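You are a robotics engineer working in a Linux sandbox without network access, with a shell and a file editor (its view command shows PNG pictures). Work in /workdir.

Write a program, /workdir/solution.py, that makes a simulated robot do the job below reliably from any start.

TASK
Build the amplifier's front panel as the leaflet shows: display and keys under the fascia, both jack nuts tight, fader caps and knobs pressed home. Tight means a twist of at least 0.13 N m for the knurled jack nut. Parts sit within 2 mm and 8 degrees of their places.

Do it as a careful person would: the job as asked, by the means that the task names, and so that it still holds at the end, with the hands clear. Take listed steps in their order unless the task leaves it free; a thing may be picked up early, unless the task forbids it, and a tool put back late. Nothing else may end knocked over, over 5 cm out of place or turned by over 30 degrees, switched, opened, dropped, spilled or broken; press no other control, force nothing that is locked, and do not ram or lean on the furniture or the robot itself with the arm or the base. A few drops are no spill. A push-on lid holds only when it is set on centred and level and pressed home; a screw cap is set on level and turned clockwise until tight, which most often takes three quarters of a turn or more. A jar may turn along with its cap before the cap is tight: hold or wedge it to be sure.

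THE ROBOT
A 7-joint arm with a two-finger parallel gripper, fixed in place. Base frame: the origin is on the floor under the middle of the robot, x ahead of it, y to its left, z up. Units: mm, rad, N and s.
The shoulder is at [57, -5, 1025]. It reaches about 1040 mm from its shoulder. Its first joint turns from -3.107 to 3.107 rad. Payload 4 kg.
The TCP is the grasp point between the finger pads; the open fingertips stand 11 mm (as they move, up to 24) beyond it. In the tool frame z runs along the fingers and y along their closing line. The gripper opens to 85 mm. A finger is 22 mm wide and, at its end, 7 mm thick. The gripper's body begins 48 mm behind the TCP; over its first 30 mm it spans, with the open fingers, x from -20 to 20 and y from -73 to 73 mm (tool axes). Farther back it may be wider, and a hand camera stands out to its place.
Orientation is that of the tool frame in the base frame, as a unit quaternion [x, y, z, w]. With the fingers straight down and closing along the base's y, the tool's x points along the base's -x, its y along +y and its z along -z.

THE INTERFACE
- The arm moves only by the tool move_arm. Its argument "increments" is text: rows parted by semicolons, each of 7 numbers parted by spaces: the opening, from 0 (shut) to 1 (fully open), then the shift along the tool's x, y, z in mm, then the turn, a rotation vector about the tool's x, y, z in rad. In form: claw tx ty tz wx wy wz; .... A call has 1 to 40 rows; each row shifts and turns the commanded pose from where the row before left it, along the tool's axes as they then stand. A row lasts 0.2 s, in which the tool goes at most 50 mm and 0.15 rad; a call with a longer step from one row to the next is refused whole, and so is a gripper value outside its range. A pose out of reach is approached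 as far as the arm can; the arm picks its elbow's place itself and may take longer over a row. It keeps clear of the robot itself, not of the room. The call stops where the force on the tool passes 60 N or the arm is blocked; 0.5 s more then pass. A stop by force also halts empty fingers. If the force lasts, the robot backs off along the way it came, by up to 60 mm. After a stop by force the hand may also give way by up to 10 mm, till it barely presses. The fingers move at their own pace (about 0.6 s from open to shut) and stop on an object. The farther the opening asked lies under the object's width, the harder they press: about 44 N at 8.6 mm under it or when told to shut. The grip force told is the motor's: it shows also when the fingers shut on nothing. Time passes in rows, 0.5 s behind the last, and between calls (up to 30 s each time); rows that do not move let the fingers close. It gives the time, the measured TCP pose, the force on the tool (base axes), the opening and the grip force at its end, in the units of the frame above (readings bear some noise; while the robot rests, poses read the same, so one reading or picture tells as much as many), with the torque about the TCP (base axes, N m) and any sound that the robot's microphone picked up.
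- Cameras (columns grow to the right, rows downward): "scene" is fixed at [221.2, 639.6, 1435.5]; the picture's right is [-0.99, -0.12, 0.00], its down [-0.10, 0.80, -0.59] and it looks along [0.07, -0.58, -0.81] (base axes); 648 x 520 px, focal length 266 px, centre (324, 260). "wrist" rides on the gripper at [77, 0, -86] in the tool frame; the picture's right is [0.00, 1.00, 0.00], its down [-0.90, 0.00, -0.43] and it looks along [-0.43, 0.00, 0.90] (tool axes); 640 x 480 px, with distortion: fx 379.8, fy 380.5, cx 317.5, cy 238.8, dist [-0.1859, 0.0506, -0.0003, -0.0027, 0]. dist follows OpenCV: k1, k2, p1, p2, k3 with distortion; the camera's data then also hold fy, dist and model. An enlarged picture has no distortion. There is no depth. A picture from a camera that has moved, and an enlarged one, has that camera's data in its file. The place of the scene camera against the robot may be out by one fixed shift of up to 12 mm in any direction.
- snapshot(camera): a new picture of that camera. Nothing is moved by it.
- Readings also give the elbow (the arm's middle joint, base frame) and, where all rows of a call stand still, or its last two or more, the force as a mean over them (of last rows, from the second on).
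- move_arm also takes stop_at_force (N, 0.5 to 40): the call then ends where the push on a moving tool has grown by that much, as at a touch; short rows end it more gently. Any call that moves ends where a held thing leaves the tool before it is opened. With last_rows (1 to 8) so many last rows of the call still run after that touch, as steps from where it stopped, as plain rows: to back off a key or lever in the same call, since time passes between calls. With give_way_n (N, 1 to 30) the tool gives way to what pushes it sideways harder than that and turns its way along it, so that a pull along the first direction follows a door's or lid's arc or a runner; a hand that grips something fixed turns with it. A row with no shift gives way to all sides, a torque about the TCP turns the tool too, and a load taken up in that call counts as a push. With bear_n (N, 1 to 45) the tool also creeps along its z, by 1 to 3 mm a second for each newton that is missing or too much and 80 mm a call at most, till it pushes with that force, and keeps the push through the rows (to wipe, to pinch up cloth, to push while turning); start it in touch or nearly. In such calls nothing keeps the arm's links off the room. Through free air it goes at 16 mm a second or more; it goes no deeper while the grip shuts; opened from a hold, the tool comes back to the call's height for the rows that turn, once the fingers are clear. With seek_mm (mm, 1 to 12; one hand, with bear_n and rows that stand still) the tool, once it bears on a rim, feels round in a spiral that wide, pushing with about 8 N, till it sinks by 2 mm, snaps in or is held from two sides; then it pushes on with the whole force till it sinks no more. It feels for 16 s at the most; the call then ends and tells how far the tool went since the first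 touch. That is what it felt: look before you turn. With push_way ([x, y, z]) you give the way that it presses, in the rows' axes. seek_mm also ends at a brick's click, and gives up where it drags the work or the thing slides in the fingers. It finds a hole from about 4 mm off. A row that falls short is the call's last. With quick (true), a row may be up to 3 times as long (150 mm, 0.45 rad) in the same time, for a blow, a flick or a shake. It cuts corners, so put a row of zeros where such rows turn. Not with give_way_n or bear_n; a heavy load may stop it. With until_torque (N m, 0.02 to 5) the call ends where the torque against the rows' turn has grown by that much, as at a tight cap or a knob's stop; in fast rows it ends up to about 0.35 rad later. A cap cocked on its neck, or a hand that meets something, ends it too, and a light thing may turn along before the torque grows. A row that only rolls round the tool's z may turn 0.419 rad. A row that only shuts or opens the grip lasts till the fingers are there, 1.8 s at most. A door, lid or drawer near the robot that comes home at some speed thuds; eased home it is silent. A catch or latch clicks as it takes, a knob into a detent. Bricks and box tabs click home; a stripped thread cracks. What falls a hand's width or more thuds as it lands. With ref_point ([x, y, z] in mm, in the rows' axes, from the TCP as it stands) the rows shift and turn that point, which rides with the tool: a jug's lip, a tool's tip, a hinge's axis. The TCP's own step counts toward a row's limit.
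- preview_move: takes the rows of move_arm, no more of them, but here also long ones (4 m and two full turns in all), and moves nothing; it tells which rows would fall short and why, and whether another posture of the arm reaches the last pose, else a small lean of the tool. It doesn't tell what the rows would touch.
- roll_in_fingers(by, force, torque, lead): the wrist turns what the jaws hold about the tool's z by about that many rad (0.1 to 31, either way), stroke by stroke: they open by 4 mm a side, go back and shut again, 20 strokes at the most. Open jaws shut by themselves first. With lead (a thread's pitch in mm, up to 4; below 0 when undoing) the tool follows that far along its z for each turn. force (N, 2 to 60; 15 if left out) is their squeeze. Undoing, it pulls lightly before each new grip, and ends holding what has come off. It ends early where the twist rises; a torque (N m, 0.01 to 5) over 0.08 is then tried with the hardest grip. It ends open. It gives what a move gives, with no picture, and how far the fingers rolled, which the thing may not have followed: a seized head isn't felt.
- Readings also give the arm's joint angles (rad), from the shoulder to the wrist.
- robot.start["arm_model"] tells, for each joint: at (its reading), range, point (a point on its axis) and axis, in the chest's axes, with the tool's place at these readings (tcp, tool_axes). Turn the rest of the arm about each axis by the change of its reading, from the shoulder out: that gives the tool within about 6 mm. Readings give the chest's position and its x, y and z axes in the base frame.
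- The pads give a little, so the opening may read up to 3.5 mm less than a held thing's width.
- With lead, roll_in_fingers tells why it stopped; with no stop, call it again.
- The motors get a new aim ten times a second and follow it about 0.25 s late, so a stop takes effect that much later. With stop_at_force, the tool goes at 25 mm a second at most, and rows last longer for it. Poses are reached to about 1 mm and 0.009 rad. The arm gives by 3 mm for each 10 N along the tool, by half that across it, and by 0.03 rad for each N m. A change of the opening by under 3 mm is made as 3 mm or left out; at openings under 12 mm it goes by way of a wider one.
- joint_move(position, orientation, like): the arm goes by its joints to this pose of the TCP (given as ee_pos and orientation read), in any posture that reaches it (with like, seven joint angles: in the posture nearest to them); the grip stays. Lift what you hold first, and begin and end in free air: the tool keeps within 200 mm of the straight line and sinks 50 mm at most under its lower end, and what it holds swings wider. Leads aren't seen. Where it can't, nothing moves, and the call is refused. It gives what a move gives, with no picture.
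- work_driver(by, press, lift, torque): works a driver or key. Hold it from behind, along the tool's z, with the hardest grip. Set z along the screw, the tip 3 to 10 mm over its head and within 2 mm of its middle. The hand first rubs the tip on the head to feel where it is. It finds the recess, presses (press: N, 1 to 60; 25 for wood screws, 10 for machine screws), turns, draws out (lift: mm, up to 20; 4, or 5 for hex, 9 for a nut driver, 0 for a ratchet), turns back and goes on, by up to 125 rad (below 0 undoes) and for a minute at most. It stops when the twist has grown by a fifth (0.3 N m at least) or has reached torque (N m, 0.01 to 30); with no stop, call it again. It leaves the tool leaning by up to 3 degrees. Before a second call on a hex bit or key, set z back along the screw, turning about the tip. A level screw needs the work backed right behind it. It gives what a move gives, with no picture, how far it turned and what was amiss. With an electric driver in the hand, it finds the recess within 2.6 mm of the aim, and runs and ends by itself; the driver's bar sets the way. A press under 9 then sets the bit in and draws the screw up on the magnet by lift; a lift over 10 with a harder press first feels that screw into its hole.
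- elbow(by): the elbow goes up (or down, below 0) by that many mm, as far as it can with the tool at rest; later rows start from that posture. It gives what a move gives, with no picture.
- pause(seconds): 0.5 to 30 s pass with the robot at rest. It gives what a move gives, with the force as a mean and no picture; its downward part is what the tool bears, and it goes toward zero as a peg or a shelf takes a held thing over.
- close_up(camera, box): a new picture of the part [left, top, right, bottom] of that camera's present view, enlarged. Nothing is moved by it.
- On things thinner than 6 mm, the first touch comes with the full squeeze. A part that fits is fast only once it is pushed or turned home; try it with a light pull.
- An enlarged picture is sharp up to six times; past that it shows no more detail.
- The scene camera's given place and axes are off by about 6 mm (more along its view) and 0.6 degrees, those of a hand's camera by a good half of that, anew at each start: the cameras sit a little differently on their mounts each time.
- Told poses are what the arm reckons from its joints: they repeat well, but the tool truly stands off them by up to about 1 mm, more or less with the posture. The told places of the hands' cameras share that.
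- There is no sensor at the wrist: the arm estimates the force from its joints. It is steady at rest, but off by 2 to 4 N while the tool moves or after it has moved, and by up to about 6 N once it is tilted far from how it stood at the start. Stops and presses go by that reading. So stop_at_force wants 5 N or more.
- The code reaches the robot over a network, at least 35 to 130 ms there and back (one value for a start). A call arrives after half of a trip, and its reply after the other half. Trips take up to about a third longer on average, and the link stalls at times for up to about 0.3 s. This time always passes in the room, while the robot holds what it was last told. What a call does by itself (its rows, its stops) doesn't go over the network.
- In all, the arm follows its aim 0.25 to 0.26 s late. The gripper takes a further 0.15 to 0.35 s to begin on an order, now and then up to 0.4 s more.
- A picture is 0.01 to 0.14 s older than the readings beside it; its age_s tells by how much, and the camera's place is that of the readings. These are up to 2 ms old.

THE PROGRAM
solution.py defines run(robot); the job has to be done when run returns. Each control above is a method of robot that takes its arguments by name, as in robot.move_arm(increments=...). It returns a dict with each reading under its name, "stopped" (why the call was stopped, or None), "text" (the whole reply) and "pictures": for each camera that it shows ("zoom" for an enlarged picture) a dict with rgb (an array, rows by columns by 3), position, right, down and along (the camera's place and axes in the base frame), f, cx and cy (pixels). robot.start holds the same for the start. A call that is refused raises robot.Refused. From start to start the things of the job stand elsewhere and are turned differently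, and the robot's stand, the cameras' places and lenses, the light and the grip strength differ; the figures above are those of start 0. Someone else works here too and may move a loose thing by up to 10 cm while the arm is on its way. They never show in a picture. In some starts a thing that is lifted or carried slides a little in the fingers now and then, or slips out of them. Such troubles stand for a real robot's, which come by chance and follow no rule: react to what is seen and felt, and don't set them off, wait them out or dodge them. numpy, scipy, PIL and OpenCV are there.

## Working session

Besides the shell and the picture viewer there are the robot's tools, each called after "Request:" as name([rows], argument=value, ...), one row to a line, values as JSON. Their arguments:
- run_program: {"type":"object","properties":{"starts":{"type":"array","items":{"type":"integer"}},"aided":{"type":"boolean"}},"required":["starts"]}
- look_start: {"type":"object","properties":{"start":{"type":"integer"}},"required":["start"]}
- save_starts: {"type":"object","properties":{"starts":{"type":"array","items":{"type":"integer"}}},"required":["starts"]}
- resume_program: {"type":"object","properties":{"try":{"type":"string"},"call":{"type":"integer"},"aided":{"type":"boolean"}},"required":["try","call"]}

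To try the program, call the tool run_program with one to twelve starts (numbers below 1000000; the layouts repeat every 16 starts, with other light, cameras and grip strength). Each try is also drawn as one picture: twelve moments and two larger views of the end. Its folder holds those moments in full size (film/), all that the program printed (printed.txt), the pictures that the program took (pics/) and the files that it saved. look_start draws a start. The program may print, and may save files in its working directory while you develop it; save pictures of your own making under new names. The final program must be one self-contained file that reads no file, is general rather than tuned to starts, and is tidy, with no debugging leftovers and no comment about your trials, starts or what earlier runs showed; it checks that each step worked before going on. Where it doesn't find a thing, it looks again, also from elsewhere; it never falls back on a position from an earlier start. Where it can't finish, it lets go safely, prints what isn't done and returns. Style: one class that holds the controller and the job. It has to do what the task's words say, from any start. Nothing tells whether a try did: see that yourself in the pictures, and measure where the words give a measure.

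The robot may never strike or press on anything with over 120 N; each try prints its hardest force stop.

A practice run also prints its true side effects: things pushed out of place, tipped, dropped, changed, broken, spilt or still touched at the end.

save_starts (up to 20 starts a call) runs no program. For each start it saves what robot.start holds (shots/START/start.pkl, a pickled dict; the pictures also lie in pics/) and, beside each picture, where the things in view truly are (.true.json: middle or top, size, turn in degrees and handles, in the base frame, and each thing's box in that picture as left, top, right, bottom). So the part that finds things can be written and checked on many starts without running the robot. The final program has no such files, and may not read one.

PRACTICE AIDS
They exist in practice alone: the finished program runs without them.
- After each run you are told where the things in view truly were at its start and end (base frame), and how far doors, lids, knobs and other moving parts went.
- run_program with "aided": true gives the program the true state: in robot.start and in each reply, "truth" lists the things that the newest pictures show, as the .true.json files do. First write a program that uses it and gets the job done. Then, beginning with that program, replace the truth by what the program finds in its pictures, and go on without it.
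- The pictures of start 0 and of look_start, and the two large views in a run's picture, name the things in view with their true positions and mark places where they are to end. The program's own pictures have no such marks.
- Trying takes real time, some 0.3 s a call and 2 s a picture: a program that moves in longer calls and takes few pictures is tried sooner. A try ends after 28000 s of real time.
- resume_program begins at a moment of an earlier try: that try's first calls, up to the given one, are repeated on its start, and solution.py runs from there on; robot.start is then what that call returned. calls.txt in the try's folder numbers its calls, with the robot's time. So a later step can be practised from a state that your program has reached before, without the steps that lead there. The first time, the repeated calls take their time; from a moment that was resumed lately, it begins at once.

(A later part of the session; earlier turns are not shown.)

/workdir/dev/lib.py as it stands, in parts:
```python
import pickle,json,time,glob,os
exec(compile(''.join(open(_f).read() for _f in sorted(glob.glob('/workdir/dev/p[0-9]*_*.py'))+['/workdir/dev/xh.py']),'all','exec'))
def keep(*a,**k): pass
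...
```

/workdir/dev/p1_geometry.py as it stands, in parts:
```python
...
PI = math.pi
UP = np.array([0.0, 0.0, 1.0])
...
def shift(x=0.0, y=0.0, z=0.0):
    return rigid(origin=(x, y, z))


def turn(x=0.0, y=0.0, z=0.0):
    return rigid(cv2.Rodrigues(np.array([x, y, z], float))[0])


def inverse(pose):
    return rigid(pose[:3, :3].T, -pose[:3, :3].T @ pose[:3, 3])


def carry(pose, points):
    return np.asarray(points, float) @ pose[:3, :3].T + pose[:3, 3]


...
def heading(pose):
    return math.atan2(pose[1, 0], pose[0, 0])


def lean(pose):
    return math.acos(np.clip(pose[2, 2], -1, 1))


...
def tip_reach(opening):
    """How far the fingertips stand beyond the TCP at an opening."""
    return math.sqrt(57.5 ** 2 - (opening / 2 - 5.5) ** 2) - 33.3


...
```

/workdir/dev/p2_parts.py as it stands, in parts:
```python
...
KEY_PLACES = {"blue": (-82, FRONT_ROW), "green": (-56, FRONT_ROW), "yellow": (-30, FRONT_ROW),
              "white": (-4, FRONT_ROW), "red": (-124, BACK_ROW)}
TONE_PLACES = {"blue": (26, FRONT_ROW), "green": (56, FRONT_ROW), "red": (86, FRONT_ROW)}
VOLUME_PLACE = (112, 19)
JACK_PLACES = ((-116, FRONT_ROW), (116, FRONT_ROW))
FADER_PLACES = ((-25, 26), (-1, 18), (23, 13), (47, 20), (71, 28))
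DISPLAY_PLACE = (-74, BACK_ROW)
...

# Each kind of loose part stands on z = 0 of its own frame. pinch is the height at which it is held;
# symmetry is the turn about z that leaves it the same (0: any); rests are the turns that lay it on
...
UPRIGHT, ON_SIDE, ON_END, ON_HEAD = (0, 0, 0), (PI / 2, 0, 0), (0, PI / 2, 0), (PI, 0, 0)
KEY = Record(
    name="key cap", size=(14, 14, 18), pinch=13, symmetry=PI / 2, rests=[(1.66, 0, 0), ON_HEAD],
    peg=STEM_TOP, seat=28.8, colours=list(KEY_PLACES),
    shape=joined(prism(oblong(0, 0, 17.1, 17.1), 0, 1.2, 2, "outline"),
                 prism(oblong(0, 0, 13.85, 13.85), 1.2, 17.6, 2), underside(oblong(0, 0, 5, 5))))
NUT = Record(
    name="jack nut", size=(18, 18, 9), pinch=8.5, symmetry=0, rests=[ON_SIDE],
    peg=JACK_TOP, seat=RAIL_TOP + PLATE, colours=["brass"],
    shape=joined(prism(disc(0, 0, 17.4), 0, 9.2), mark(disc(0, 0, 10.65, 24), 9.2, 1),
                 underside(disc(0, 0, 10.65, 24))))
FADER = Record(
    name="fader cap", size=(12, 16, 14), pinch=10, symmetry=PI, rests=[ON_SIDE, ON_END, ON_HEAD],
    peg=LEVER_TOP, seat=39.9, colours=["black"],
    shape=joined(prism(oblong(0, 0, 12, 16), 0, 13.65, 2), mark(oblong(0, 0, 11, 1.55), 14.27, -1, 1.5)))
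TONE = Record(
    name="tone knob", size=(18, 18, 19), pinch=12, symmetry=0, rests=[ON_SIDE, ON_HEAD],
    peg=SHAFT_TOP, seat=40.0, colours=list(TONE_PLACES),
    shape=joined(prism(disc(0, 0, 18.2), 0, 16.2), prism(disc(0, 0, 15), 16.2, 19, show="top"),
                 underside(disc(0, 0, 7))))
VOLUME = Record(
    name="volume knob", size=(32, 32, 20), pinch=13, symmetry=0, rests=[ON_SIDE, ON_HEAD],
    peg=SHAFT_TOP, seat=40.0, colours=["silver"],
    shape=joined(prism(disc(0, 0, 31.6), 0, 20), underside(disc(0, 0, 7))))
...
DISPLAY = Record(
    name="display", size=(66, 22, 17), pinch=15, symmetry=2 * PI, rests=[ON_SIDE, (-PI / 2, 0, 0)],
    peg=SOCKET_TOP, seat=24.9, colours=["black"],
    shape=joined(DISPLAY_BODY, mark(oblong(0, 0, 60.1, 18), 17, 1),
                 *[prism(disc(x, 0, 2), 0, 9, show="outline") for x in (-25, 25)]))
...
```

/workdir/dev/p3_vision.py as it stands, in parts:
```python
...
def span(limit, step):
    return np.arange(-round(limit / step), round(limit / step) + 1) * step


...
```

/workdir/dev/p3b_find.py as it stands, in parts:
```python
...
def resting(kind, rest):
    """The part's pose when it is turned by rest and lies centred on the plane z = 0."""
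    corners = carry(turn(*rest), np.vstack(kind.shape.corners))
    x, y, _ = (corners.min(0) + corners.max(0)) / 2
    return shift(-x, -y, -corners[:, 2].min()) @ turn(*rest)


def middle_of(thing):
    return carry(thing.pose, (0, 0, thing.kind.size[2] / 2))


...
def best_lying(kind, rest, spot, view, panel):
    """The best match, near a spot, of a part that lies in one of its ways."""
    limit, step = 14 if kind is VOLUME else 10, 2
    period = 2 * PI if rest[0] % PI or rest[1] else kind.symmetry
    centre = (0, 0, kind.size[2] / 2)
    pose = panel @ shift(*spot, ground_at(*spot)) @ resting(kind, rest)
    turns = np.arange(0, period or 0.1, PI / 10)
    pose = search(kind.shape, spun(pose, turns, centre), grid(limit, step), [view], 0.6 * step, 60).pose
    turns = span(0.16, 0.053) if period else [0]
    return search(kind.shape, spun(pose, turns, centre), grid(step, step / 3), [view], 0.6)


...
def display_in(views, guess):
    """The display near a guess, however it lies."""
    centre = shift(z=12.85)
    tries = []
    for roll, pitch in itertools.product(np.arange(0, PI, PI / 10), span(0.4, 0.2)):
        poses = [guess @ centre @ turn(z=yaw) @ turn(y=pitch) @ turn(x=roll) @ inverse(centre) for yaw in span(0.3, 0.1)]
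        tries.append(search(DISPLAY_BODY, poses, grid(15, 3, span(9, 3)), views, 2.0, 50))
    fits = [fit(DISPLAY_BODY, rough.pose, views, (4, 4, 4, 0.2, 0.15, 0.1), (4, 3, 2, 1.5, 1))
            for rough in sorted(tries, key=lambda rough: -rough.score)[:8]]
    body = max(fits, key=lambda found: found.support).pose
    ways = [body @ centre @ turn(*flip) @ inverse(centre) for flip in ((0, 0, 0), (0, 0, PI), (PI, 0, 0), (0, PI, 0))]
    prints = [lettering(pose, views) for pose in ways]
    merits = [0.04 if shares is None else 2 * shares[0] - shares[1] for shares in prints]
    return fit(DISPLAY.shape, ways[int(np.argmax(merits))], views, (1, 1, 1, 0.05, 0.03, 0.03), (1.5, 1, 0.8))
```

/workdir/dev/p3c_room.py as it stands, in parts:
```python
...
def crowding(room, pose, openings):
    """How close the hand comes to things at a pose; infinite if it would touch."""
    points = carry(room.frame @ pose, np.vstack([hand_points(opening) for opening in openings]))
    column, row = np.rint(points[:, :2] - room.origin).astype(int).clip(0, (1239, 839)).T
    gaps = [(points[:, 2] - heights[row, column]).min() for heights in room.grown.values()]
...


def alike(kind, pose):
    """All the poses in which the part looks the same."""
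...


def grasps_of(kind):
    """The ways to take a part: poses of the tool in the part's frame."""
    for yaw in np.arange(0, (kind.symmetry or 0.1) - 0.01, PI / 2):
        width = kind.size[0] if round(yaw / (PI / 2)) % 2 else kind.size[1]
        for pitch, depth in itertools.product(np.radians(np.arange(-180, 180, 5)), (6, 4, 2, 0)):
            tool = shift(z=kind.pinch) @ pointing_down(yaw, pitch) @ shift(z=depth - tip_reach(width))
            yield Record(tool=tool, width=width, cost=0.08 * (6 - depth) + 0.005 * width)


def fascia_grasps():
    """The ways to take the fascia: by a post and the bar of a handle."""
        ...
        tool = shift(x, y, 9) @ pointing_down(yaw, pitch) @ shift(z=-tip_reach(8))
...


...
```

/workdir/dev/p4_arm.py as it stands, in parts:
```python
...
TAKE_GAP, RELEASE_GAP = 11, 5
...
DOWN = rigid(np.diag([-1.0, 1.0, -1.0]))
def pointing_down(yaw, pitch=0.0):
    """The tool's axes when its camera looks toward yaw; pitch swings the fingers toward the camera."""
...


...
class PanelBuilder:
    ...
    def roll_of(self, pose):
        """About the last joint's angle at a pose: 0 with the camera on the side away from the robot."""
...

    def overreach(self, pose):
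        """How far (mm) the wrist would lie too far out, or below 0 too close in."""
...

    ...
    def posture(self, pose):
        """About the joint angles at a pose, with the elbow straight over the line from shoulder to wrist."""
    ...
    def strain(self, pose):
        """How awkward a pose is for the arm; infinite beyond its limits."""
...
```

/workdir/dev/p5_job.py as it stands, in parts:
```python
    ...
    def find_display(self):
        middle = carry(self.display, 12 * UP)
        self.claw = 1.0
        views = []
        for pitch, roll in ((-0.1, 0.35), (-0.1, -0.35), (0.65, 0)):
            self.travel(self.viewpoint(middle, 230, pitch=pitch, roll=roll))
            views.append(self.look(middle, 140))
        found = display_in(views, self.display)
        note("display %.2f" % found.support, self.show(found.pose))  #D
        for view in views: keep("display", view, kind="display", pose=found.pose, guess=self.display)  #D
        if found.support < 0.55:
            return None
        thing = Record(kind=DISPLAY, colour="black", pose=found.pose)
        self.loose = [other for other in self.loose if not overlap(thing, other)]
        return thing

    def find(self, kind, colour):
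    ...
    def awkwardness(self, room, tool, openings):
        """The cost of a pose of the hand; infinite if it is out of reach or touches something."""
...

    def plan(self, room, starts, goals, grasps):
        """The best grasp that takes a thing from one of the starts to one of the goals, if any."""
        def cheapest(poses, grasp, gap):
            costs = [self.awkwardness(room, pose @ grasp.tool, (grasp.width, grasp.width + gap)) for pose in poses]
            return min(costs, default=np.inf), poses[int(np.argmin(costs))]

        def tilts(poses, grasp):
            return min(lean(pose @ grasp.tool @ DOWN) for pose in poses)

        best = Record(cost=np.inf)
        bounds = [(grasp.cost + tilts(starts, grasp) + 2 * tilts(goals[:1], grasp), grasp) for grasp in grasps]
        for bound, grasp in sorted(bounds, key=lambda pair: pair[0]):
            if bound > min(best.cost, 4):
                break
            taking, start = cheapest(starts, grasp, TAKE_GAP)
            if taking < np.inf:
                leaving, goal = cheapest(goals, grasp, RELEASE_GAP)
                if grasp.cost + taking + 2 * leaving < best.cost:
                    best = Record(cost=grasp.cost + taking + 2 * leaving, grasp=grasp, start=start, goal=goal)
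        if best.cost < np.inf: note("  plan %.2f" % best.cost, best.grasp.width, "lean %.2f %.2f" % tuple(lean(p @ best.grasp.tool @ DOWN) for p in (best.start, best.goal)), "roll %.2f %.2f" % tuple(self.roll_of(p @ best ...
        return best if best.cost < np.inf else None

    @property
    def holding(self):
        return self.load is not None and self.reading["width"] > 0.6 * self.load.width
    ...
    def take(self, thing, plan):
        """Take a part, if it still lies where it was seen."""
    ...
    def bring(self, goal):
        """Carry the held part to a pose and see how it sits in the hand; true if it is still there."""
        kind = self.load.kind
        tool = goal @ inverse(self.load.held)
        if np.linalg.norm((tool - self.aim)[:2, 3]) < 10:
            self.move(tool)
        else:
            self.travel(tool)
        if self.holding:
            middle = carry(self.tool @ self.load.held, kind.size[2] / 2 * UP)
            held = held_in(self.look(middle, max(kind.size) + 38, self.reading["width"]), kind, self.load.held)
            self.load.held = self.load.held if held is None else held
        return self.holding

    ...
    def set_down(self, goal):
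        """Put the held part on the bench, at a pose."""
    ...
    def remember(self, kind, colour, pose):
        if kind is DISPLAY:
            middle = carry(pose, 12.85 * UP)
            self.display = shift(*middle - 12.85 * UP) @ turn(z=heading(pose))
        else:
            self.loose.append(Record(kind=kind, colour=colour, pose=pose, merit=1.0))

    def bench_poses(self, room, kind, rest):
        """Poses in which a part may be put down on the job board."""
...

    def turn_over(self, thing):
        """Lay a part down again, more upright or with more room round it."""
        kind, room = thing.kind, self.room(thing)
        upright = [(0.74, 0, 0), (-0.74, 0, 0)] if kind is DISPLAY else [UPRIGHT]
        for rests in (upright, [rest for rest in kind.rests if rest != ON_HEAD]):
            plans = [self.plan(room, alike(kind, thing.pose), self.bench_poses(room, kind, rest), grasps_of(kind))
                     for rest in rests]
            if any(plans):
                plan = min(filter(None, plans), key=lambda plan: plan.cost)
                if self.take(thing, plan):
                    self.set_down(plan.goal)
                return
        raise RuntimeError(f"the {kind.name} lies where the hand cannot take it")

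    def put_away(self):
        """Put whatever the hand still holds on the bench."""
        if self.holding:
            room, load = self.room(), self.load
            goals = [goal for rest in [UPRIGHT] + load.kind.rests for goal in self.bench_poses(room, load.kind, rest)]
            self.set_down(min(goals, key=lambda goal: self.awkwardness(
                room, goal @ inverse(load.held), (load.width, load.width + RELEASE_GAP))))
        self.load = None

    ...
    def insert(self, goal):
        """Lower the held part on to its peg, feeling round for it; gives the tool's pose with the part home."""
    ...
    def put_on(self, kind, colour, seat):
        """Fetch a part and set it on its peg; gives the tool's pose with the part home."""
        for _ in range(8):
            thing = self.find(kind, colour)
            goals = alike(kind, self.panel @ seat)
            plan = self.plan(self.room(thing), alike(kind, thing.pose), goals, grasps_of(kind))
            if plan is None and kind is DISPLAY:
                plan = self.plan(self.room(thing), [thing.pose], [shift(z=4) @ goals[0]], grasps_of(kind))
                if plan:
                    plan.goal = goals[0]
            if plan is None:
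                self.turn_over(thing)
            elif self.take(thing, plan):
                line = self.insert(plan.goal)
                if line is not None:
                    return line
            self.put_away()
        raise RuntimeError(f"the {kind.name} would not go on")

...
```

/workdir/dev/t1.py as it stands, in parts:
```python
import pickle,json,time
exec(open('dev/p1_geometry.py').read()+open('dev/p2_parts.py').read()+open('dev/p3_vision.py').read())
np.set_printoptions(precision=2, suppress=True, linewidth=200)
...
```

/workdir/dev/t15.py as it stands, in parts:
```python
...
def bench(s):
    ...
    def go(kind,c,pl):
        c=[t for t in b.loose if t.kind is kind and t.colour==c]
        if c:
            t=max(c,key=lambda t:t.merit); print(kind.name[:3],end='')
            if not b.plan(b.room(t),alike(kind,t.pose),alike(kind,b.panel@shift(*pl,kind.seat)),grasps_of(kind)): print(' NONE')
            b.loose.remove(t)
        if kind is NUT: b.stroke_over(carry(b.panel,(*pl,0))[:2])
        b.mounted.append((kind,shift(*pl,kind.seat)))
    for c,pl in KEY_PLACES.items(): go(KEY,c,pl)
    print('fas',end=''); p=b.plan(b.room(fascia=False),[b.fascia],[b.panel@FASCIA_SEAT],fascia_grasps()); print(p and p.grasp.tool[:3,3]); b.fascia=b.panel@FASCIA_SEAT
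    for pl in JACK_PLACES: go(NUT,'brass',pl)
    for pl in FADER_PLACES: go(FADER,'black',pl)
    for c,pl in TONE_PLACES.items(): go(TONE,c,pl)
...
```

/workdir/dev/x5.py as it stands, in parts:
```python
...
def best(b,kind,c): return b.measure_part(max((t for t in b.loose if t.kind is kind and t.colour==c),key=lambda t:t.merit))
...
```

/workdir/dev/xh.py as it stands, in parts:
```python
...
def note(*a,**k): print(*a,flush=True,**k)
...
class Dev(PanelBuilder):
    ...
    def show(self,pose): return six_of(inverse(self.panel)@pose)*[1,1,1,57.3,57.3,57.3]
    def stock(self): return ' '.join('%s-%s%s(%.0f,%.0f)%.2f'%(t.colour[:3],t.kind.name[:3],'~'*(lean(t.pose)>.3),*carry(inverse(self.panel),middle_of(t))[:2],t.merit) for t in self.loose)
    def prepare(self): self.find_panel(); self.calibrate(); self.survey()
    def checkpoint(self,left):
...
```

```bash
cd /workdir && sed -i 's/b.loose.remove(t)/b.loose=[o for o in b.loose if o is not t]/' dev/t15.py && cat > /tmp/t.py <<'E'
__name__='x'
exec(open('/workdir/dev/t15.py').read())
b,D=bench(16)
t={t['name']:t for t in D['truth']}['display module']
d=Record(kind=DISPLAY,colour='black',pose=shift(*t['centre'])@turn(z=math.radians(t['yaw']))@turn(x=math.radians(t['tilt']))@shift(z=-8.5))
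b.loose=[o for o in b.loose if np.linalg.norm(middle_of(o)-middle_of(d))>40 and o.merit>.3]
print(b.stock(), b.show(b.fascia))
room=b.room(d)
G=[g for g in grasps_of(DISPLAY) if g.width==66]
for i,g in enumerate(G):
    T=d.pose@g.tool
    if lean(T@DOWN)<1.25:
        print(-180+5*(i//4),(6,4,2,0)[i%4],'%.2f'%lean(T@DOWN),'%.2f'%b.strain(T),round(b.overreach(T)),np.round(b.posture(T),2)[[5,6]] if not b.overreach(T) else '',crowding(room,T,(66,77)),end=' | ')
        if i%4==3: print()
E
timeout 200 python /tmp/t.py
```

```text
bra-jac(-234,-121)0.73 bra-jac(-299,-120)0.73 bla-fad(1,-226)0.64 bla-fad(-84,-208)0.62 bla-fad(-125,-206)0.58 whi-key(-222,-16)0.58 yel-key(-285,-37)0.55 red-key(-307,36)0.46 blu-key(-260,19)0.39 gre-key(-210,19)0.35 red-ton(240,-135)0.66 bla-fad(55,-225)0.58 blu-ton(226,-55)0.50 bla-fad(111,-224)0.56 sil-vol(245,21)0.78 gre-ton(290,-76)0.48 [   0.68 -129.77    0.01   -0.03    0.28    0.26]
-180 6 0.00 0.00 0 [ 0.31 -0.01] inf | -180 4 0.00 0.00 0 [ 0.31 -0.01] inf | -180 2 0.00 0.00 0 [ 0.32 -0.01] 0.2868674780015269 | -180 0 0.00 0.00 0 [ 0.33 -0.01] 0.0 | 
-175 6 0.09 0.09 0 [ 0.15 -0.01] inf | -175 4 0.09 0.09 0 [ 0.16 -0.01] inf | -175 2 0.09 0.09 0 [ 0.16 -0.01] inf | -175 0 0.09 0.09 0 [ 0.17 -0.01] 0.026316666397785585 | 
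-170 6 0.17 0.17 0 [-0.02 -0.01] inf | -170 4 0.17 0.17 0 [-0.01 -0.01] inf | -170 2 0.17 0.17 0 [-0.01 -0.01] inf | -170 0 0.17 0.17 0 [-0.   -0.01] 0.16470456226861857 | 
-165 6 0.26 inf -8  inf | -165 4 0.26 inf -8  inf | -165 2 0.26 inf -8  inf | -165 0 0.26 inf -9  inf | 
-160 6 0.35 inf -35  inf | -160 4 0.35 inf -36  inf | -160 2 0.35 inf -36  inf | -160 0 0.35 inf -37  inf | 
-155 6 0.44 inf -62  inf | -155 4 0.44 inf -62  inf | -155 2 0.44 inf -63  inf | -155 0 0.44 inf -64  inf | 
-150 6 0.52 inf -87  inf | -150 4 0.52 inf -88  inf | -150 2 0.52 inf -89  inf | -150 0 0.52 inf -90  inf | 
-145 6 0.61 inf -109  inf | -145 4 0.61 inf -110  inf | -145 2 0.61 inf -112  inf | -145 0 0.61 inf -113  inf | 
-140 6 0.70 inf -128  inf | -140 4 0.70 inf -129  inf | -140 2 0.70 inf -131  inf | -140 0 0.70 inf -133  inf | 
-135 6 0.79 inf -141  inf | -135 4 0.79 inf -143  inf | -135 2 0.79 inf -144  inf | -135 0 0.79 inf -146  inf | 
-130 6 0.87 inf -146  inf | -130 4 0.87 inf -148  inf | -130 2 0.87 inf -150  inf | -130 0 0.87 inf -152  inf | 
-125 6 0.96 inf -143  inf | -125 4 0.96 inf -145  inf | -125 2 0.96 inf -147  inf | -125 0 0.96 inf -149  inf | 
-120 6 1.05 inf -132  inf | -120 4 1.05 inf -134  inf | -120 2 1.05 inf -136  inf | -120 0 1.05 inf -137  inf | 
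-115 6 1.13 inf -115  inf | -115 4 1.13 inf -117  inf | -115 2 1.13 inf -118  inf | -115 0 1.13 inf -119  inf | 
-110 6 1.22 inf -94  inf | -110 4 1.22 inf -95  inf | -110 2 1.22 inf -96  inf | -110 0 1.22 inf -97  inf | 
110 6 1.22 inf 0 [ 2.04 -0.  ] inf | 110 4 1.22 inf 0 [ 2.04 -0.  ] inf | 110 2 1.22 inf 0 [ 2.05 -0.  ] inf | 110 0 1.22 inf 0 [ 2.06 -0.  ] inf | 
115 6 1.13 1.47 0 [ 1.92 -0.  ] inf | 115 4 1.13 1.49 0 [ 1.93 -0.  ] inf | 115 2 1.13 1.50 0 [ 1.94 -0.  ] inf | 115 0 1.13 1.52 0 [ 1.94 -0.  ] inf | 
120 6 1.05 1.16 0 [ 1.81 -0.  ] inf | 120 4 1.05 1.17 0 [ 1.81 -0.  ] inf | 120 2 1.05 1.19 0 [ 1.82 -0.  ] inf | 120 0 1.05 1.20 0 [ 1.83 -0.  ] inf | 
125 6 0.96 0.96 0 [ 1.69 -0.  ] inf | 125 4 0.96 0.96 0 [ 1.7 -0. ] inf | 125 2 0.96 0.96 0 [ 1.7 -0. ] inf | 125 0 0.96 0.96 0 [ 1.71 -0.  ] inf | 
130 6 0.87 0.87 0 [ 1.58 -0.  ] inf | 130 4 0.87 0.87 0 [ 1.58 -0.  ] inf | 130 2 0.87 0.87 0 [ 1.59 -0.  ] inf | 130 0 0.87 0.87 0 [ 1.6 -0. ] inf | 
135 6 0.79 0.79 0 [ 1.46 -0.  ] inf | 135 4 0.79 0.79 0 [ 1.47 -0.  ] inf | 135 2 0.79 0.79 0 [ 1.47 -0.  ] inf | 135 0 0.79 0.79 0 [ 1.48 -0.  ] inf | 
140 6 0.70 0.70 0 [ 1.35 -0.  ] inf | 140 4 0.70 0.70 0 [ 1.35 -0.  ] inf | 140 2 0.70 0.70 0 [ 1.36 -0.  ] inf | 140 0 0.70 0.70 0 [ 1.36 -0.  ] inf | 
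145 6 0.61 0.61 0 [ 1.23 -0.  ] inf | 145 4 0.61 0.61 0 [ 1.23 -0.  ] inf | 145 2 0.61 0.61 0 [ 1.24 -0.  ] inf | 145 0 0.61 0.61 0 [ 1.25 -0.  ] inf | 
150 6 0.52 0.52 0 [ 1.11 -0.  ] inf | 150 4 0.52 0.52 0 [ 1.11 -0.  ] inf | 150 2 0.52 0.52 0 [ 1.12 -0.  ] inf | 150 0 0.52 0.52 0 [ 1.13 -0.  ] inf | 
155 6 0.44 0.44 0 [ 0.99 -0.01] inf | 155 4 0.44 0.44 0 [ 0.99 -0.01] inf | 155 2 0.44 0.44 0 [ 1.   -0.01] inf | 155 0 0.44 0.44 0 [ 1.   -0.01] inf | 
160 6 0.35 0.35 0 [ 0.86 -0.01] inf | 160 4 0.35 0.35 0 [ 0.87 -0.01] inf | 160 2 0.35 0.35 0 [ 0.87 -0.01] inf | 160 0 0.35 0.35 0 [ 0.88 -0.01] inf | 
165 6 0.26 0.26 0 [ 0.73 -0.01] inf | 165 4 0.26 0.26 0 [ 0.74 -0.01] inf | 165 2 0.26 0.26 0 [ 0.74 -0.01] inf | 165 0 0.26 0.26 0 [ 0.75 -0.01] inf | 
170 6 0.17 0.17 0 [ 0.6  -0.01] inf | 170 4 0.17 0.17 0 [ 0.6  -0.01] inf | 170 2 0.17 0.17 0 [ 0.61 -0.01] inf | 170 0 0.17 0.17 0 [ 0.61 -0.01] 0.16470456226861857 | 
175 6 0.09 0.09 0 [ 0.46 -0.01] inf | 175 4 0.09 0.09 0 [ 0.46 -0.01] inf | 175 2 0.09 0.09 0 [ 0.47 -0.01] inf | 175 0 0.09 0.09 0 [ 0.47 -0.01] 0.026316666397784873 | 
180 6 0.00 inf 0 [0.31 3.13] inf | 180 4 0.00 inf 0 [0.31 3.13] inf | 180 2 0.00 inf 0 [0.32 3.13] 0.2868674780015262 | 180 0 0.00 inf 0 [0.33 3.13] 0.0 | 
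185 6 0.09 inf 0 [0.46 3.13] inf | 185 4 0.09 inf 0 [0.46 3.13] inf | 185 2 0.09 inf 0 [0.47 3.13] inf | 185 0 0.09 inf 0 [0.47 3.13] 0.026316666397784873 | 
190 6 0.17 inf 0 [0.6  3.13] inf | 190 4 0.17 inf 0 [0.6  3.13] inf | 190 2 0.17 inf 0 [0.61 3.13] inf | 190 0 0.17 inf 0 [0.61 3.13] 0.16470456226861857 | 
195 6 0.26 inf 0 [0.73 3.14] inf | 195 4 0.26 inf 0 [0.74 3.14] inf | 195 2 0.26 inf 0 [0.74 3.14] inf | 195 0 0.26 inf 0 [0.75 3.14] inf | 
200 6 0.35 inf 0 [0.86 3.14] inf | 200 4 0.35 inf 0 [0.87 3.14] inf | 200 2 0.35 inf 0 [0.87 3.14] inf | 200 0 0.35 inf 0 [0.88 3.14] inf | 
205 6 0.44 inf 0 [0.99 3.14] inf | 205 4 0.44 inf 0 [0.99 3.14] inf | 205 2 0.44 inf 0 [1.   3.14] inf | 205 0 0.44 inf 0 [1.   3.14] inf | 
210 6 0.52 inf 0 [1.11 3.14] inf | 210 4 0.52 inf 0 [1.11 3.14] inf | 210 2 0.52 inf 0 [1.12 3.14] inf | 210 0 0.52 inf 0 [1.13 3.14] inf | 
215 6 0.61 inf 0 [1.23 3.14] inf | 215 4 0.61 inf 0 [1.23 3.14] inf | 215 2 0.61 inf 0 [1.24 3.14] inf | 215 0 0.61 inf 0 [1.25 3.14] inf | 
220 6 0.70 inf 0 [1.35 3.14] inf | 220 4 0.70 inf 0 [1.35 3.14] inf | 220 2 0.70 inf 0 [1.36 3.14] inf | 220 0 0.70 inf 0 [1.36 3.14] inf | 
225 6 0.79 inf 0 [1.46 3.14] inf | 225 4 0.79 inf 0 [1.47 3.14] inf | 225 2 0.79 inf 0 [1.47 3.14] inf | 225 0 0.79 inf 0 [1.48 3.14] inf | 
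230 6 0.87 inf 0 [1.58 3.14] inf | 230 4 0.87 inf 0 [1.58 3.14] inf | 230 2 0.87 inf 0 [1.59 3.14] inf | 230 0 0.87 inf 0 [1.6  3.14] inf | 
235 6 0.96 inf 0 [1.69 3.14] inf | 235 4 0.96 inf 0 [1.7  3.14] inf | 235 2 0.96 inf 0 [1.7  3.14] inf | 235 0 0.96 inf 0 [1.71 3.14] inf | 
240 6 1.05 inf 0 [1.81 3.14] inf | 240 4 1.05 inf 0 [1.81 3.14] inf | 240 2 1.05 inf 0 [1.82 3.14] inf | 240 0 1.05 inf 0 [1.83 3.14] inf | 
245 6 1.13 inf 0 [1.92 3.14] inf | 245 4 1.13 inf 0 [1.93 3.14] inf | 245 2 1.13 inf 0 [1.94 3.14] inf | 245 0 1.13 inf 0 [1.94 3.14] inf | 
250 6 1.22 inf 0 [2.04 3.14] inf | 250 4 1.22 inf 0 [2.04 3.14] inf | 250 2 1.22 inf 0 [2.05 3.14] inf | 250 0 1.22 inf 0 [2.06 3.14] inf | 
470 6 1.22 inf -94  inf | 470 4 1.22 inf -95  inf | 470 2 1.22 inf -96  inf | 470 0 1.22 inf -97  inf | 
475 6 1.13 inf -115  inf | 475 4 1.13 inf -117  inf | 475 2 1.13 inf -118  inf | 475 0 1.13 inf -119  inf | 
480 6 1.05 inf -132  inf | 480 4 1.05 inf -134  inf | 480 2 1.05 inf -136  inf | 480 0 1.05 inf -137  inf | 
485 6 0.96 inf -143  inf | 485 4 0.96 inf -145  inf | 485 2 0.96 inf -147  inf | 485 0 0.96 inf -149  inf | 
490 6 0.87 inf -146  inf | 490 4 0.87 inf -148  inf | 490 2 0.87 inf -150  inf | 490 0 0.87 inf -152  inf | 
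495 6 0.79 inf -141  inf | 495 4 0.79 inf -143  inf | 495 2 0.79 inf -144  inf | 495 0 0.79 inf -146  inf | 
500 6 0.70 inf -128  inf | 500 4 0.70 inf -129  inf | 500 2 0.70 inf -131  inf | 500 0 0.70 inf -133  inf | 
505 6 0.61 inf -109  inf | 505 4 0.61 inf -110  inf | 505 2 0.61 inf -112  inf | 505 0 0.61 inf -113  inf | 
510 6 0.52 inf -87  inf | 510 4 0.52 inf -88  inf | 510 2 0.52 inf -89  inf | 510 0 0.52 inf -90  inf | 
515 6 0.44 inf -62  inf | 515 4 0.44 inf -62  inf | 515 2 0.44 inf -63  inf | 515 0 0.44 inf -64  inf | 
520 6 0.35 inf -35  inf | 520 4 0.35 inf -36  inf | 520 2 0.35 inf -36  inf | 520 0 0.35 inf -37  inf | 
525 6 0.26 inf -8  inf | 525 4 0.26 inf -8  inf | 525 2 0.26 inf -8  inf | 525 0 0.26 inf -9  inf | 
530 6 0.17 inf 0 [-0.02  3.13] inf | 530 4 0.17 inf 0 [-0.01  3.13] inf | 530 2 0.17 inf 0 [-0.01  3.13] inf | 530 0 0.17 inf 0 [-0.    3.13] 0.16470456226861857 | 
535 6 0.09 inf 0 [0.15 3.13] inf | 535 4 0.09 inf 0 [0.16 3.13] inf | 535 2 0.09 inf 0 [0.16 3.13] inf | 535 0 0.09 inf 0 [0.17 3.13] 0.026316666397785585 | 
```

```bash
cd /workdir && python - <<'E'
def sub(f,a,b):
    s=open(f).read(); assert a in s,(f,a); open(f,'w').write(s.replace(a,b))
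f='dev/p3c_room.py'
sub(f,'''        for pitch, depth in itertools.product(np.radians(np.arange(-180, 180, 5)), (6, 4, 2, 0)):
            tool = shift(z=kind.pinch) @ pointing_down(yaw, pitch) @ shift(z=depth - tip_reach(width))
            yield Record(tool=tool, width=width, cost=0.08 * (6 - depth) + 0.005 * width)
''','''        for pitch in np.radians(np.arange(-180, 180, 5)):
            pinch = shift(z=kind.middle + (kind.pinch - kind.middle) * math.cos(pitch)) @ pointing_down(yaw, pitch)
            for aside, depth in itertools.product(span(6, 3), (6, 4, 2, 0)):
                yield Record(tool=pinch @ shift(aside, 0, depth - tip_reach(width)), width=width,
                             cost=0.08 * (6 - depth) + 0.1 * abs(aside) + 0.005 * width)
''')
f='dev/p2_parts.py'
for n,m in (('pinch=13, symmetry=PI / 2',9),('pinch=8.5',4.5),('pinch=10',7),('pinch=12',9.5),('pinch=13, symmetry=0',10),('pinch=15',12.85)):
    sub(f,n,'middle=%s, '%m+n)
sub(f,'rests=[ON_SIDE, (-PI / 2, 0, 0)]','rests=[(1.7, 0, 0), (-1.7, 0, 0)]')
sub(f,'pinch is the height at which it is held;','It is held between its middle and pinch;')
f='dev/p3b_find.py'
sub(f,'carry(thing.pose, (0, 0, thing.kind.size[2] / 2))','carry(thing.pose, thing.kind.middle * UP)')
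sub(f,'centre = (0, 0, kind.size[2] / 2)','centre = kind.middle * UP')
sub(f,'centre = shift(z=12.85)','centre = shift(z=DISPLAY.middle)')
f='dev/p5_job.py'
sub(f,'''        def tilts(poses, grasp):
            return min(lean(pose @ grasp.tool @ DOWN) for pose in poses)
''','''        def tilts(poses, grasp):
            return math.acos(np.clip(-min(pose[2, :3] @ grasp.tool[:3, 2] for pose in poses), -1, 1))
''')
sub(f,"            if bound > min(best.cost, 4):","            if bound > min(best.cost, 5):")
sub(f,'kind.size[2] / 2 * UP','kind.middle * UP')
sub(f,'''            middle = carry(pose, 12.85 * UP)
            self.display = shift(*middle - 12.85 * UP) @ turn(z=heading(pose))''','''            self.display = shift(*carry(pose, kind.middle * UP) - kind.middle * UP) @ turn(z=heading(pose))''')
sub(f,'middle = carry(self.display, 12 * UP)','middle = carry(self.display, DISPLAY.middle * UP)')
E
timeout 550 python dev/t15.py 16 9 20
```

```text
===== 16
display 180 [-100.13 -290.85    9.07   14.78  179.41    0.  ]
raised
[array([ -27, -145]), array([  34, -145]), array([ 291, -196]), array([ 209, -202]), array([ -85, -129]), array([  91, -126])]
(0.74, 0, 0)
(-0.74, 0, 0)
(1.7, 0, 0)
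  plan 3.11 66 lean 0.61 0.83 roll -0.00 -0.09 c 0.81
(-1.7, 0, 0)
t 2.0
key  plan 0.30 14 lean 0.00 0.00 roll 1.36 0.12 c 0.23
key  plan 0.59 14 lean 0.00 0.00 roll -1.55 -1.41 c 0.23
key  plan 0.38 14 lean 0.00 0.00 roll -0.27 -1.37 c 0.23
key  plan 0.38 14 lean 0.00 0.00 roll 0.57 -1.33 c 0.23
key  plan 0.65 14 lean 0.00 0.00 roll 2.18 -1.53 c 0.07
fas  plan 0.01 8 lean 0.00 0.00 roll 0.02 0.01 c 0.00
[-150.    -26.     33.18]
jac  plan 0.29 18 lean 0.00 0.00 roll 0.11 0.06 c 0.09
  stroke 20 lean 0.00 roll 1.12 -1.16
jac  plan 0.29 18 lean 0.00 0.00 roll -0.01 -0.11 c 0.09
  stroke 19 lean 0.00 roll -0.08 -2.24
fad  plan 0.43 12 lean 0.00 0.00 roll 0.36 0.19 c 0.22
fad  plan 0.47 16 lean 0.00 0.00 roll 1.11 -1.34 c 0.08
fad  plan 0.47 16 lean 0.00 0.00 roll -1.15 -1.30 c 0.08
fad  plan 0.44 16 lean 0.00 0.00 roll -0.87 -1.27 c 0.08
fad  plan 0.48 16 lean 0.00 0.00 roll -1.00 -1.24 c 0.08
ton  plan 0.30 18 lean 0.00 0.00 roll 0.06 0.29 c 0.09
ton  plan 0.46 18 lean 0.00 0.00 roll -0.11 -0.72 c 0.09
ton  plan 0.33 18 lean 0.00 0.00 roll -0.11 -0.67 c 0.09
vol  plan 0.78 32 lean 0.17 0.17 roll 0.03 -0.43 c 0.16
t 5.2
===== 9
display 22 [-176.4  -264.38   -2.47   18.7    14.5    74.6 ]
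  plan 1.85 22 lean 0.38 0.00 roll 0.38 -1.26 c 0.43
t 0.4
key  plan 0.33 14 lean 0.00 0.00 roll -1.53 0.32 c 0.23
key  plan 0.57 14 lean 0.00 0.00 roll -2.33 -1.21 c 0.23
key  plan 0.35 14 lean 0.00 0.00 roll -0.42 -1.18 c 0.23
key  plan 0.33 14 lean 0.00 0.00 roll 0.10 -1.14 c 0.23
key  plan 0.50 14 lean 0.00 0.00 roll 1.48 -1.33 c 0.07
fas  plan 0.02 8 lean 0.00 0.00 roll 0.28 0.22 c 0.00
[-150.    -26.     33.18]
jac  plan 0.29 18 lean 0.00 0.00 roll -0.00 0.01 c 0.09
  stroke 20 lean 0.00 roll 1.09 -1.19
jac  plan 0.80 18 lean 0.09 0.09 roll 0.10 -0.21 c 0.09
  stroke 10 lean 0.12 roll 0.09 -1.04
fad  plan 0.59 12 lean 0.00 0.00 roll 0.77 0.37 c 0.06
fad  plan 0.81 16 lean 0.09 0.09 roll 1.61 -1.20 c 0.08
fad  plan 0.85 16 lean 0.09 0.09 roll -1.27 -1.16 c 0.08
fad  plan 1.19 16 lean 0.17 0.17 roll -1.01 -1.17 c 0.08
fad  plan 1.72 16 lean 0.35 0.35 roll -0.64 -1.20 c 0.24
ton  plan 2.10 18 lean 0.35 0.35 roll -0.93 -0.06 c 0.69
ton  plan 1.37 18 lean 0.35 0.35 roll 0.02 -0.60 c 0.09
ton  plan 0.57 18 lean 0.09 0.09 roll 0.03 -0.52 c 0.09
vol  plan 1.54 32 lean 0.44 0.44 roll -0.11 -0.86 c 0.16
t 3.7
===== 20
display 37 [-141.11 -282.07   -8.52   36.94    2.71    8.1 ]
raised
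[array([ -25, -146]), array([  35, -144]), array([ 291, -196]), array([ 208, -202]), array([ -84, -160]), array([  90, -168])]
(0.74, 0, 0)
  plan 0.47 66 lean 0.05 0.04 roll 0.34 0.05 c 0.33
(-0.74, 0, 0)
  plan 3.49 66 lean 0.21 1.18 roll -2.71 -0.14 c 0.63
(1.7, 0, 0)
  plan 2.20 66 lean 0.40 0.65 roll 0.24 0.06 c 0.49
(-1.7, 0, 0)
t 2.6
key  plan 0.33 14 lean 0.00 0.00 roll 1.55 0.21 c 0.23
key  plan 0.45 14 lean 0.00 0.00 roll -1.46 -1.32 c 0.23
key  plan 0.36 14 lean 0.00 0.00 roll -0.22 -1.28 c 0.23
key  plan 0.36 14 lean 0.00 0.00 roll 0.25 -1.24 c 0.23
key  plan 0.51 14 lean 0.00 0.00 roll 1.37 -1.44 c 0.07
fas  plan 0.01 8 lean 0.00 0.00 roll 0.13 0.10 c 0.00
[-150.    -26.     33.18]
jac  plan 0.29 18 lean 0.00 0.00 roll 0.10 -0.10 c 0.09
  stroke 20 lean 0.00 roll 1.12 -1.16
jac  plan 0.39 18 lean 0.00 0.00 roll -0.04 -0.03 c 0.09
  stroke 19 lean 0.00 roll 0.01 -2.15
fad  plan 0.32 12 lean 0.00 0.00 roll 0.31 0.28 c 0.06
fad  plan 0.45 16 lean 0.00 0.00 roll -1.04 -1.26 c 0.08
fad  plan 0.48 16 lean 0.00 0.00 roll -1.43 -1.22 c 0.08
fad  plan 0.85 16 lean 0.09 0.09 roll 0.30 -1.23 c 0.08
fad  plan 1.19 16 lean 0.17 0.17 roll -1.20 -1.24 c 0.08
ton  plan 1.58 18 lean 0.17 0.17 roll -0.98 0.39 c 0.69
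ton  plan 1.11 18 lean 0.26 0.26 roll -0.04 -0.70 c 0.09
ton  plan 0.32 18 lean 0.00 0.00 roll -0.05 -0.60 c 0.09
vol  plan 1.28 32 lean 0.35 0.35 roll 0.09 -0.95 c 0.16
t 6.2
```

```bash
cd /workdir && cat > /tmp/t.py <<'E'
__name__='x'
exec(open('/workdir/dev/t15.py').read())
b,D=bench(20); b.loose=[]
room=b.room(); goal=b.panel@shift(*DISPLAY_PLACE,DISPLAY.seat)
for up in (0,4):
  for gap in (4,5):
    print('up',up,'gap',gap)
    for pitch in (-.5,-.25,0,.25,.5):
        print(pitch,[(a,d,round(float(c),1)) for a in (-9,-6,0,6,9) for d in (6,4,2) for c in [crowding(room,shift(z=up)@goal@shift(z=12.85+2.15*math.cos(pitch))@pointing_down(-PI/2,pitch)@shift(a,0,d-tip_reach(66)),(66,66+gap))] if c<9])
E
timeout 200 python /tmp/t.py
```

```text
up 0 gap 4
-0.5 []
-0.25 []
0 [(-9, 6, 0.6), (-9, 4, 0.6), (-9, 2, 0.6)]
0.25 [(-9, 6, 0.6), (-9, 4, 0.6), (-9, 2, 0.1), (-6, 4, 0.6), (-6, 2, 0.6)]
0.5 [(-9, 4, 0.8), (-9, 2, 0.6), (-6, 6, 0.9), (-6, 4, 0.6), (-6, 2, 0.6), (0, 2, 0.8)]
up 0 gap 5
-0.5 []
-0.25 []
0 [(-9, 6, 0.6), (-9, 4, 0.6), (-9, 2, 0.6)]
0.25 [(-9, 6, 0.6), (-9, 4, 0.6), (-9, 2, 0.1), (-6, 4, 0.6), (-6, 2, 0.6)]
0.5 [(-9, 4, 0.8), (-9, 2, 0.6), (-6, 6, 0.9), (-6, 4, 0.6), (-6, 2, 0.6), (0, 2, 0.7), (9, 2, 0.9)]
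up 4 gap 4
-0.5 []
-0.25 []
0 [(-9, 6, 0.6), (-9, 4, 0.1), (-9, 2, 0.1), (-6, 4, 0.9), (-6, 2, 0.6), (0, 4, 0.9), (0, 2, 0.6), (6, 4, 0.9), (6, 2, 0.6)]
0.25 [(-9, 6, 0.1), (-9, 4, 0.1), (-9, 2, 0.1), (-6, 4, 0.6), (-6, 2, 0.6), (0, 4, 0.8), (0, 2, 0.6), (6, 4, 0.8), (6, 2, 0.6), (9, 4, 0.7), (9, 2, 0.6)]
0.5 [(-9, 6, 0.6), (-9, 4, 0.1), (-9, 2, 0.1), (-6, 6, 0.6), (-6, 4, 0.6), (-6, 2, 0.1), (0, 4, 0.6), (0, 2, 0.6), (6, 6, 0.9), (6, 4, 0.6), (6, 2, 0.6), (9, 4, 0.6), (9, 2, 0.6)]
up 4 gap 5
-0.5 []
-0.25 []
0 [(-9, 6, 0.6), (-9, 4, 0.1), (-9, 2, 0.1), (-6, 4, 0.8), (-6, 2, 0.6), (0, 4, 0.8), (0, 2, 0.6), (6, 4, 0.8), (6, 2, 0.6)]
0.25 [(-9, 6, 0.1), (-9, 4, 0.1), (-9, 2, 0.1), (-6, 4, 0.6), (-6, 2, 0.6), (0, 4, 0.7), (0, 2, 0.6), (6, 4, 0.7), (6, 2, 0.6), (9, 4, 0.7), (9, 2, 0.6)]
0.5 [(-9, 6, 0.6), (-9, 4, 0.1), (-9, 2, 0.1), (-6, 6, 0.6), (-6, 4, 0.6), (-6, 2, 0.1), (0, 6, 0.9), (0, 4, 0.6), (0, 2, 0.6), (6, 6, 0.8), (6, 4, 0.6), (6, 2, 0.6), (9, 4, 0.6), (9, 2, 0.6)]
```

```bash
cd /workdir && python - <<'E'
def sub(f,a,b):
    s=open(f).read(); assert a in s,(f,a); open(f,'w').write(s.replace(a,b))
f='dev/p5_job.py'
s=open(f).read()
a=s.index('    def turn_over'); b=s.index('    def put_away')
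s=s[:a]+'''    def turn_over(self, thing, goals):
        """Lay a part down again: so that it can then be brought to a goal or, failing that, on its side."""
        kind, room, grasps = thing.kind, self.room(thing), list(grasps_of(thing.kind))
        fitting = [grasp for grasp in grasps if grasp.cost < 1.2 and self.plan(room, goals[:1], goals, [grasp], 0)]
        upright = [(0.74, 0, 0), (-0.74, 0, 0)] if kind is DISPLAY else [UPRIGHT]
        choices = [[pose for pose in self.bench_poses(room, kind, rest) if self.plan(room, [pose], goals, fitting)]
                   for rest in upright]
        for poses in (choices, [self.bench_poses(room, kind, rest) for rest in kind.rests if rest != ON_HEAD]):
            plans = [self.plan(room, alike(kind, thing.pose), alike_poses, grasps) for alike_poses in poses if alike_poses]
            if any(plans):
                plan = min(filter(None, plans), key=lambda plan: plan.cost)
                self.tell(plan)  #D
                if self.take(thing, plan):
                    self.set_down(plan.goal)
                return
        raise RuntimeError(f"the {kind.name} lies where the hand cannot take it")

'''+s[b:]
s=s.replace('''        fitting = [grasp for grasp in grasps if grasp.cost < 1.2 and self.plan(room, goals[:1], goals, [grasp], 0)]
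''','''        fitting = [grasp for grasp in grasps if self.cheapest(room, goals, grasp, RELEASE_GAP)[0] < 1.5]
''')
a=s.index('    def plan('); b=s.index('    @property\n    def holding')
s=s[:a]+'''    def cheapest(self, room, poses, grasp, gap):
        """The least cost of a grasp at any of a thing's poses, and that pose."""
        costs = [self.awkwardness(room, pose @ grasp.tool, (grasp.width, grasp.width + gap)) for pose in poses]
        return min(costs), poses[int(np.argmin(costs))]

    def plan(self, room, starts, goals, grasps):
        """The best grasp that takes a thing from one of the starts to one of the goals, if any."""
        grasps = list(grasps)
        fingers = np.array([grasp.tool[:3, 2] for grasp in grasps]).reshape(-1, 3)
        first, last = [np.arccos((-fingers @ np.array(poses)[:, 2, :3].T).max(1).clip(-1, 1)) for poses in (starts, goals)]
        bounds = first + 2 * last + [grasp.cost for grasp in grasps]
        best = Record(cost=np.inf)
        for index in np.argsort(bounds):
            if bounds[index] > min(best.cost, 5):
                break
            grasp = grasps[index]
            taking, start = self.cheapest(room, starts, grasp, TAKE_GAP)
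            if taking < np.inf:
                leaving, goal = self.cheapest(room, goals, grasp, RELEASE_GAP)
                if grasp.cost + taking + 2 * leaving < best.cost:
                    best = Record(cost=grasp.cost + taking + 2 * leaving, grasp=grasp, start=start, goal=goal)
        return best if best.cost < np.inf else None

'''+s[b:]
a=s.index('        for _ in range(8):\n            thing = self.find'); b=s.index('                if line is not None:')
s=s[:a]+'''        short = shift(z=3.5 if kind is DISPLAY else 0)
        goals = alike(kind, self.panel @ seat @ short)
        for _ in range(8):
            thing = self.find(kind, colour)
            plan = self.plan(self.room(thing), alike(kind, thing.pose), goals, grasps_of(kind))
            self.tell(plan)  #D
            if plan is None:
                self.turn_over(thing, goals)
            elif self.take(thing, plan):
                line = self.insert(plan.goal @ inverse(short))
'''+s[b:]
s=s.replace('''fascia_grasps())
''','''fascia_grasps())
        self.tell(plan)  #D
''')
open(f,'w').write(s)
sub('dev/p3c_room.py','span(6, 3)','span(9, 3)')
sub('dev/xh.py','    def prepare','''    def tell(self,p):
        if p is None: return note('  no plan')
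        T=[q@p.grasp.tool for q in (p.start,p.goal)]; g=p.grasp.tool
        note("  plan %.2f"%p.cost,p.grasp.width,"lean %.2f %.2f"%tuple(lean(t@DOWN) for t in T),"roll %.2f %.2f"%tuple(self.roll_of(t) for t in T),"tip",carry(g,tip_reach(p.grasp.width)*UP),'to',self.show(p.goal)[:3])
    def prepare''')
E
cat > /tmp/t.py <<'E'
__name__='x'
exec(open('/workdir/dev/t15.py').read())
for s,rolls in ((20,(.65,-.65)),(16,(PI,))):
  b,D=bench(s)
  t={t['name']:t for t in D['truth']}['display module']
  for roll in rolls:
    d=Record(kind=DISPLAY,colour='black',pose=shift(*t['centre'])@turn(z=math.radians(t['yaw']))@turn(x=roll)@shift(z=-8.5))
    b.loose=[o for o in b.loose if np.linalg.norm(middle_of(o)-middle_of(d))>40 and o.merit>.3]
    goals=[b.panel@shift(*DISPLAY_PLACE,DISPLAY.seat+3.5)]
    b.take=lambda t,p:True
    def sd(g): d.pose=g if lean(g)<1.5 else g@turn(x=np.sign(g[2,1])*-.13)
    b.set_down=sd
    for k in range(4):
        t0=time.time(); p=b.plan(b.room(d),[d.pose],goals,grasps_of(DISPLAY)); b.tell(p)
        if p: break
        b.turn_over(d,goals); print(time.time()-t0,b.show(d.pose))
b,D=bench(21)
for kind,c,pl in ((KEY,'red',KEY_PLACES['red']),(NUT,'brass',JACK_PLACES[0]),(FADER,'black',FADER_PLACES[2]),(TONE,'red',TONE_PLACES['red']),(VOLUME,'silver',VOLUME_PLACE)):
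  for rest in kind.rests:
    print(kind.name,rest); d=Record(kind=kind,colour=c,pose=b.panel@shift(200,-200)@turn(z=.7)@resting(kind,rest))
    b.loose=[o for o in b.loose if np.linalg.norm(middle_of(o)-middle_of(d))>40 and o.merit>.3]
    goals=alike(kind,b.panel@shift(*pl,kind.seat)); b.take=lambda t,p:True
    def sd(g): d.pose=g
    b.set_down=sd
    for k in range(4):
        t0=time.time(); p=b.plan(b.room(d),alike(kind,d.pose),goals,grasps_of(kind)); b.tell(p)
        if p: break
        b.turn_over(d,goals); print(time.time()-t0,b.show(d.pose))
E
timeout 550 python /tmp/t.py
```

```text
  no plan
  plan 0.47 66 lean 0.05 0.04 roll 0.34 0.05 tip [-0.   -3.86  9.9 ] to [  94.33 -160.5     0.7 ]
6.05022931098938 [  94.33 -160.5     0.7    41.41  -11.1   -28.61]
  plan 2.02 66 lean 0.83 0.09 roll 0.06 0.22 tip [ 0.    0.   14.99] to [-74.   22.   28.4]
  plan 1.93 66 lean 0.39 0.26 roll 0.24 0.23 tip [ 0.    0.   14.93] to [-74.   22.   28.4]
  no plan
  plan 3.11 66 lean 0.61 0.83 roll -0.00 -0.09 tip [ 0.    0.   11.09] to [  86.55 -133.72   12.86]
7.895788908004761 [  86.55 -133.72   12.86   29.57  110.36  110.45]
  no plan
  plan 2.52 66 lean 0.00 0.83 roll -0.07 -0.93 tip [-0.   -2.   12.85] to [  26.5  -149.33    0.7 ]
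9.480793237686157 [  26.5  -149.33    0.7    25.43   44.05  113.57]
  plan 3.24 66 lean 0.74 0.00 roll 2.77 0.12 tip [ 0.  0. 13.] to [-74.   22.   28.4]
key cap (1.66, 0, 0)
  plan 3.56 14 lean 1.05 0.61 roll 2.33 -1.08 tip [-2.46  0.   10.56] to [-124.    22.    28.8]
key cap (3.141592653589793, 0, 0)
  no planTraceback (most recent call last):
  File "/tmp/t.py", line 28, in <module>
    b.turn_over(d,goals); print(time.time()-t0,b.show(d.pose))
    ~~~~~~~~~~~^^^^^^^^^
  File "all", line 1319, in turn_over
RuntimeError: the key cap lies where the hand cannot take it
```

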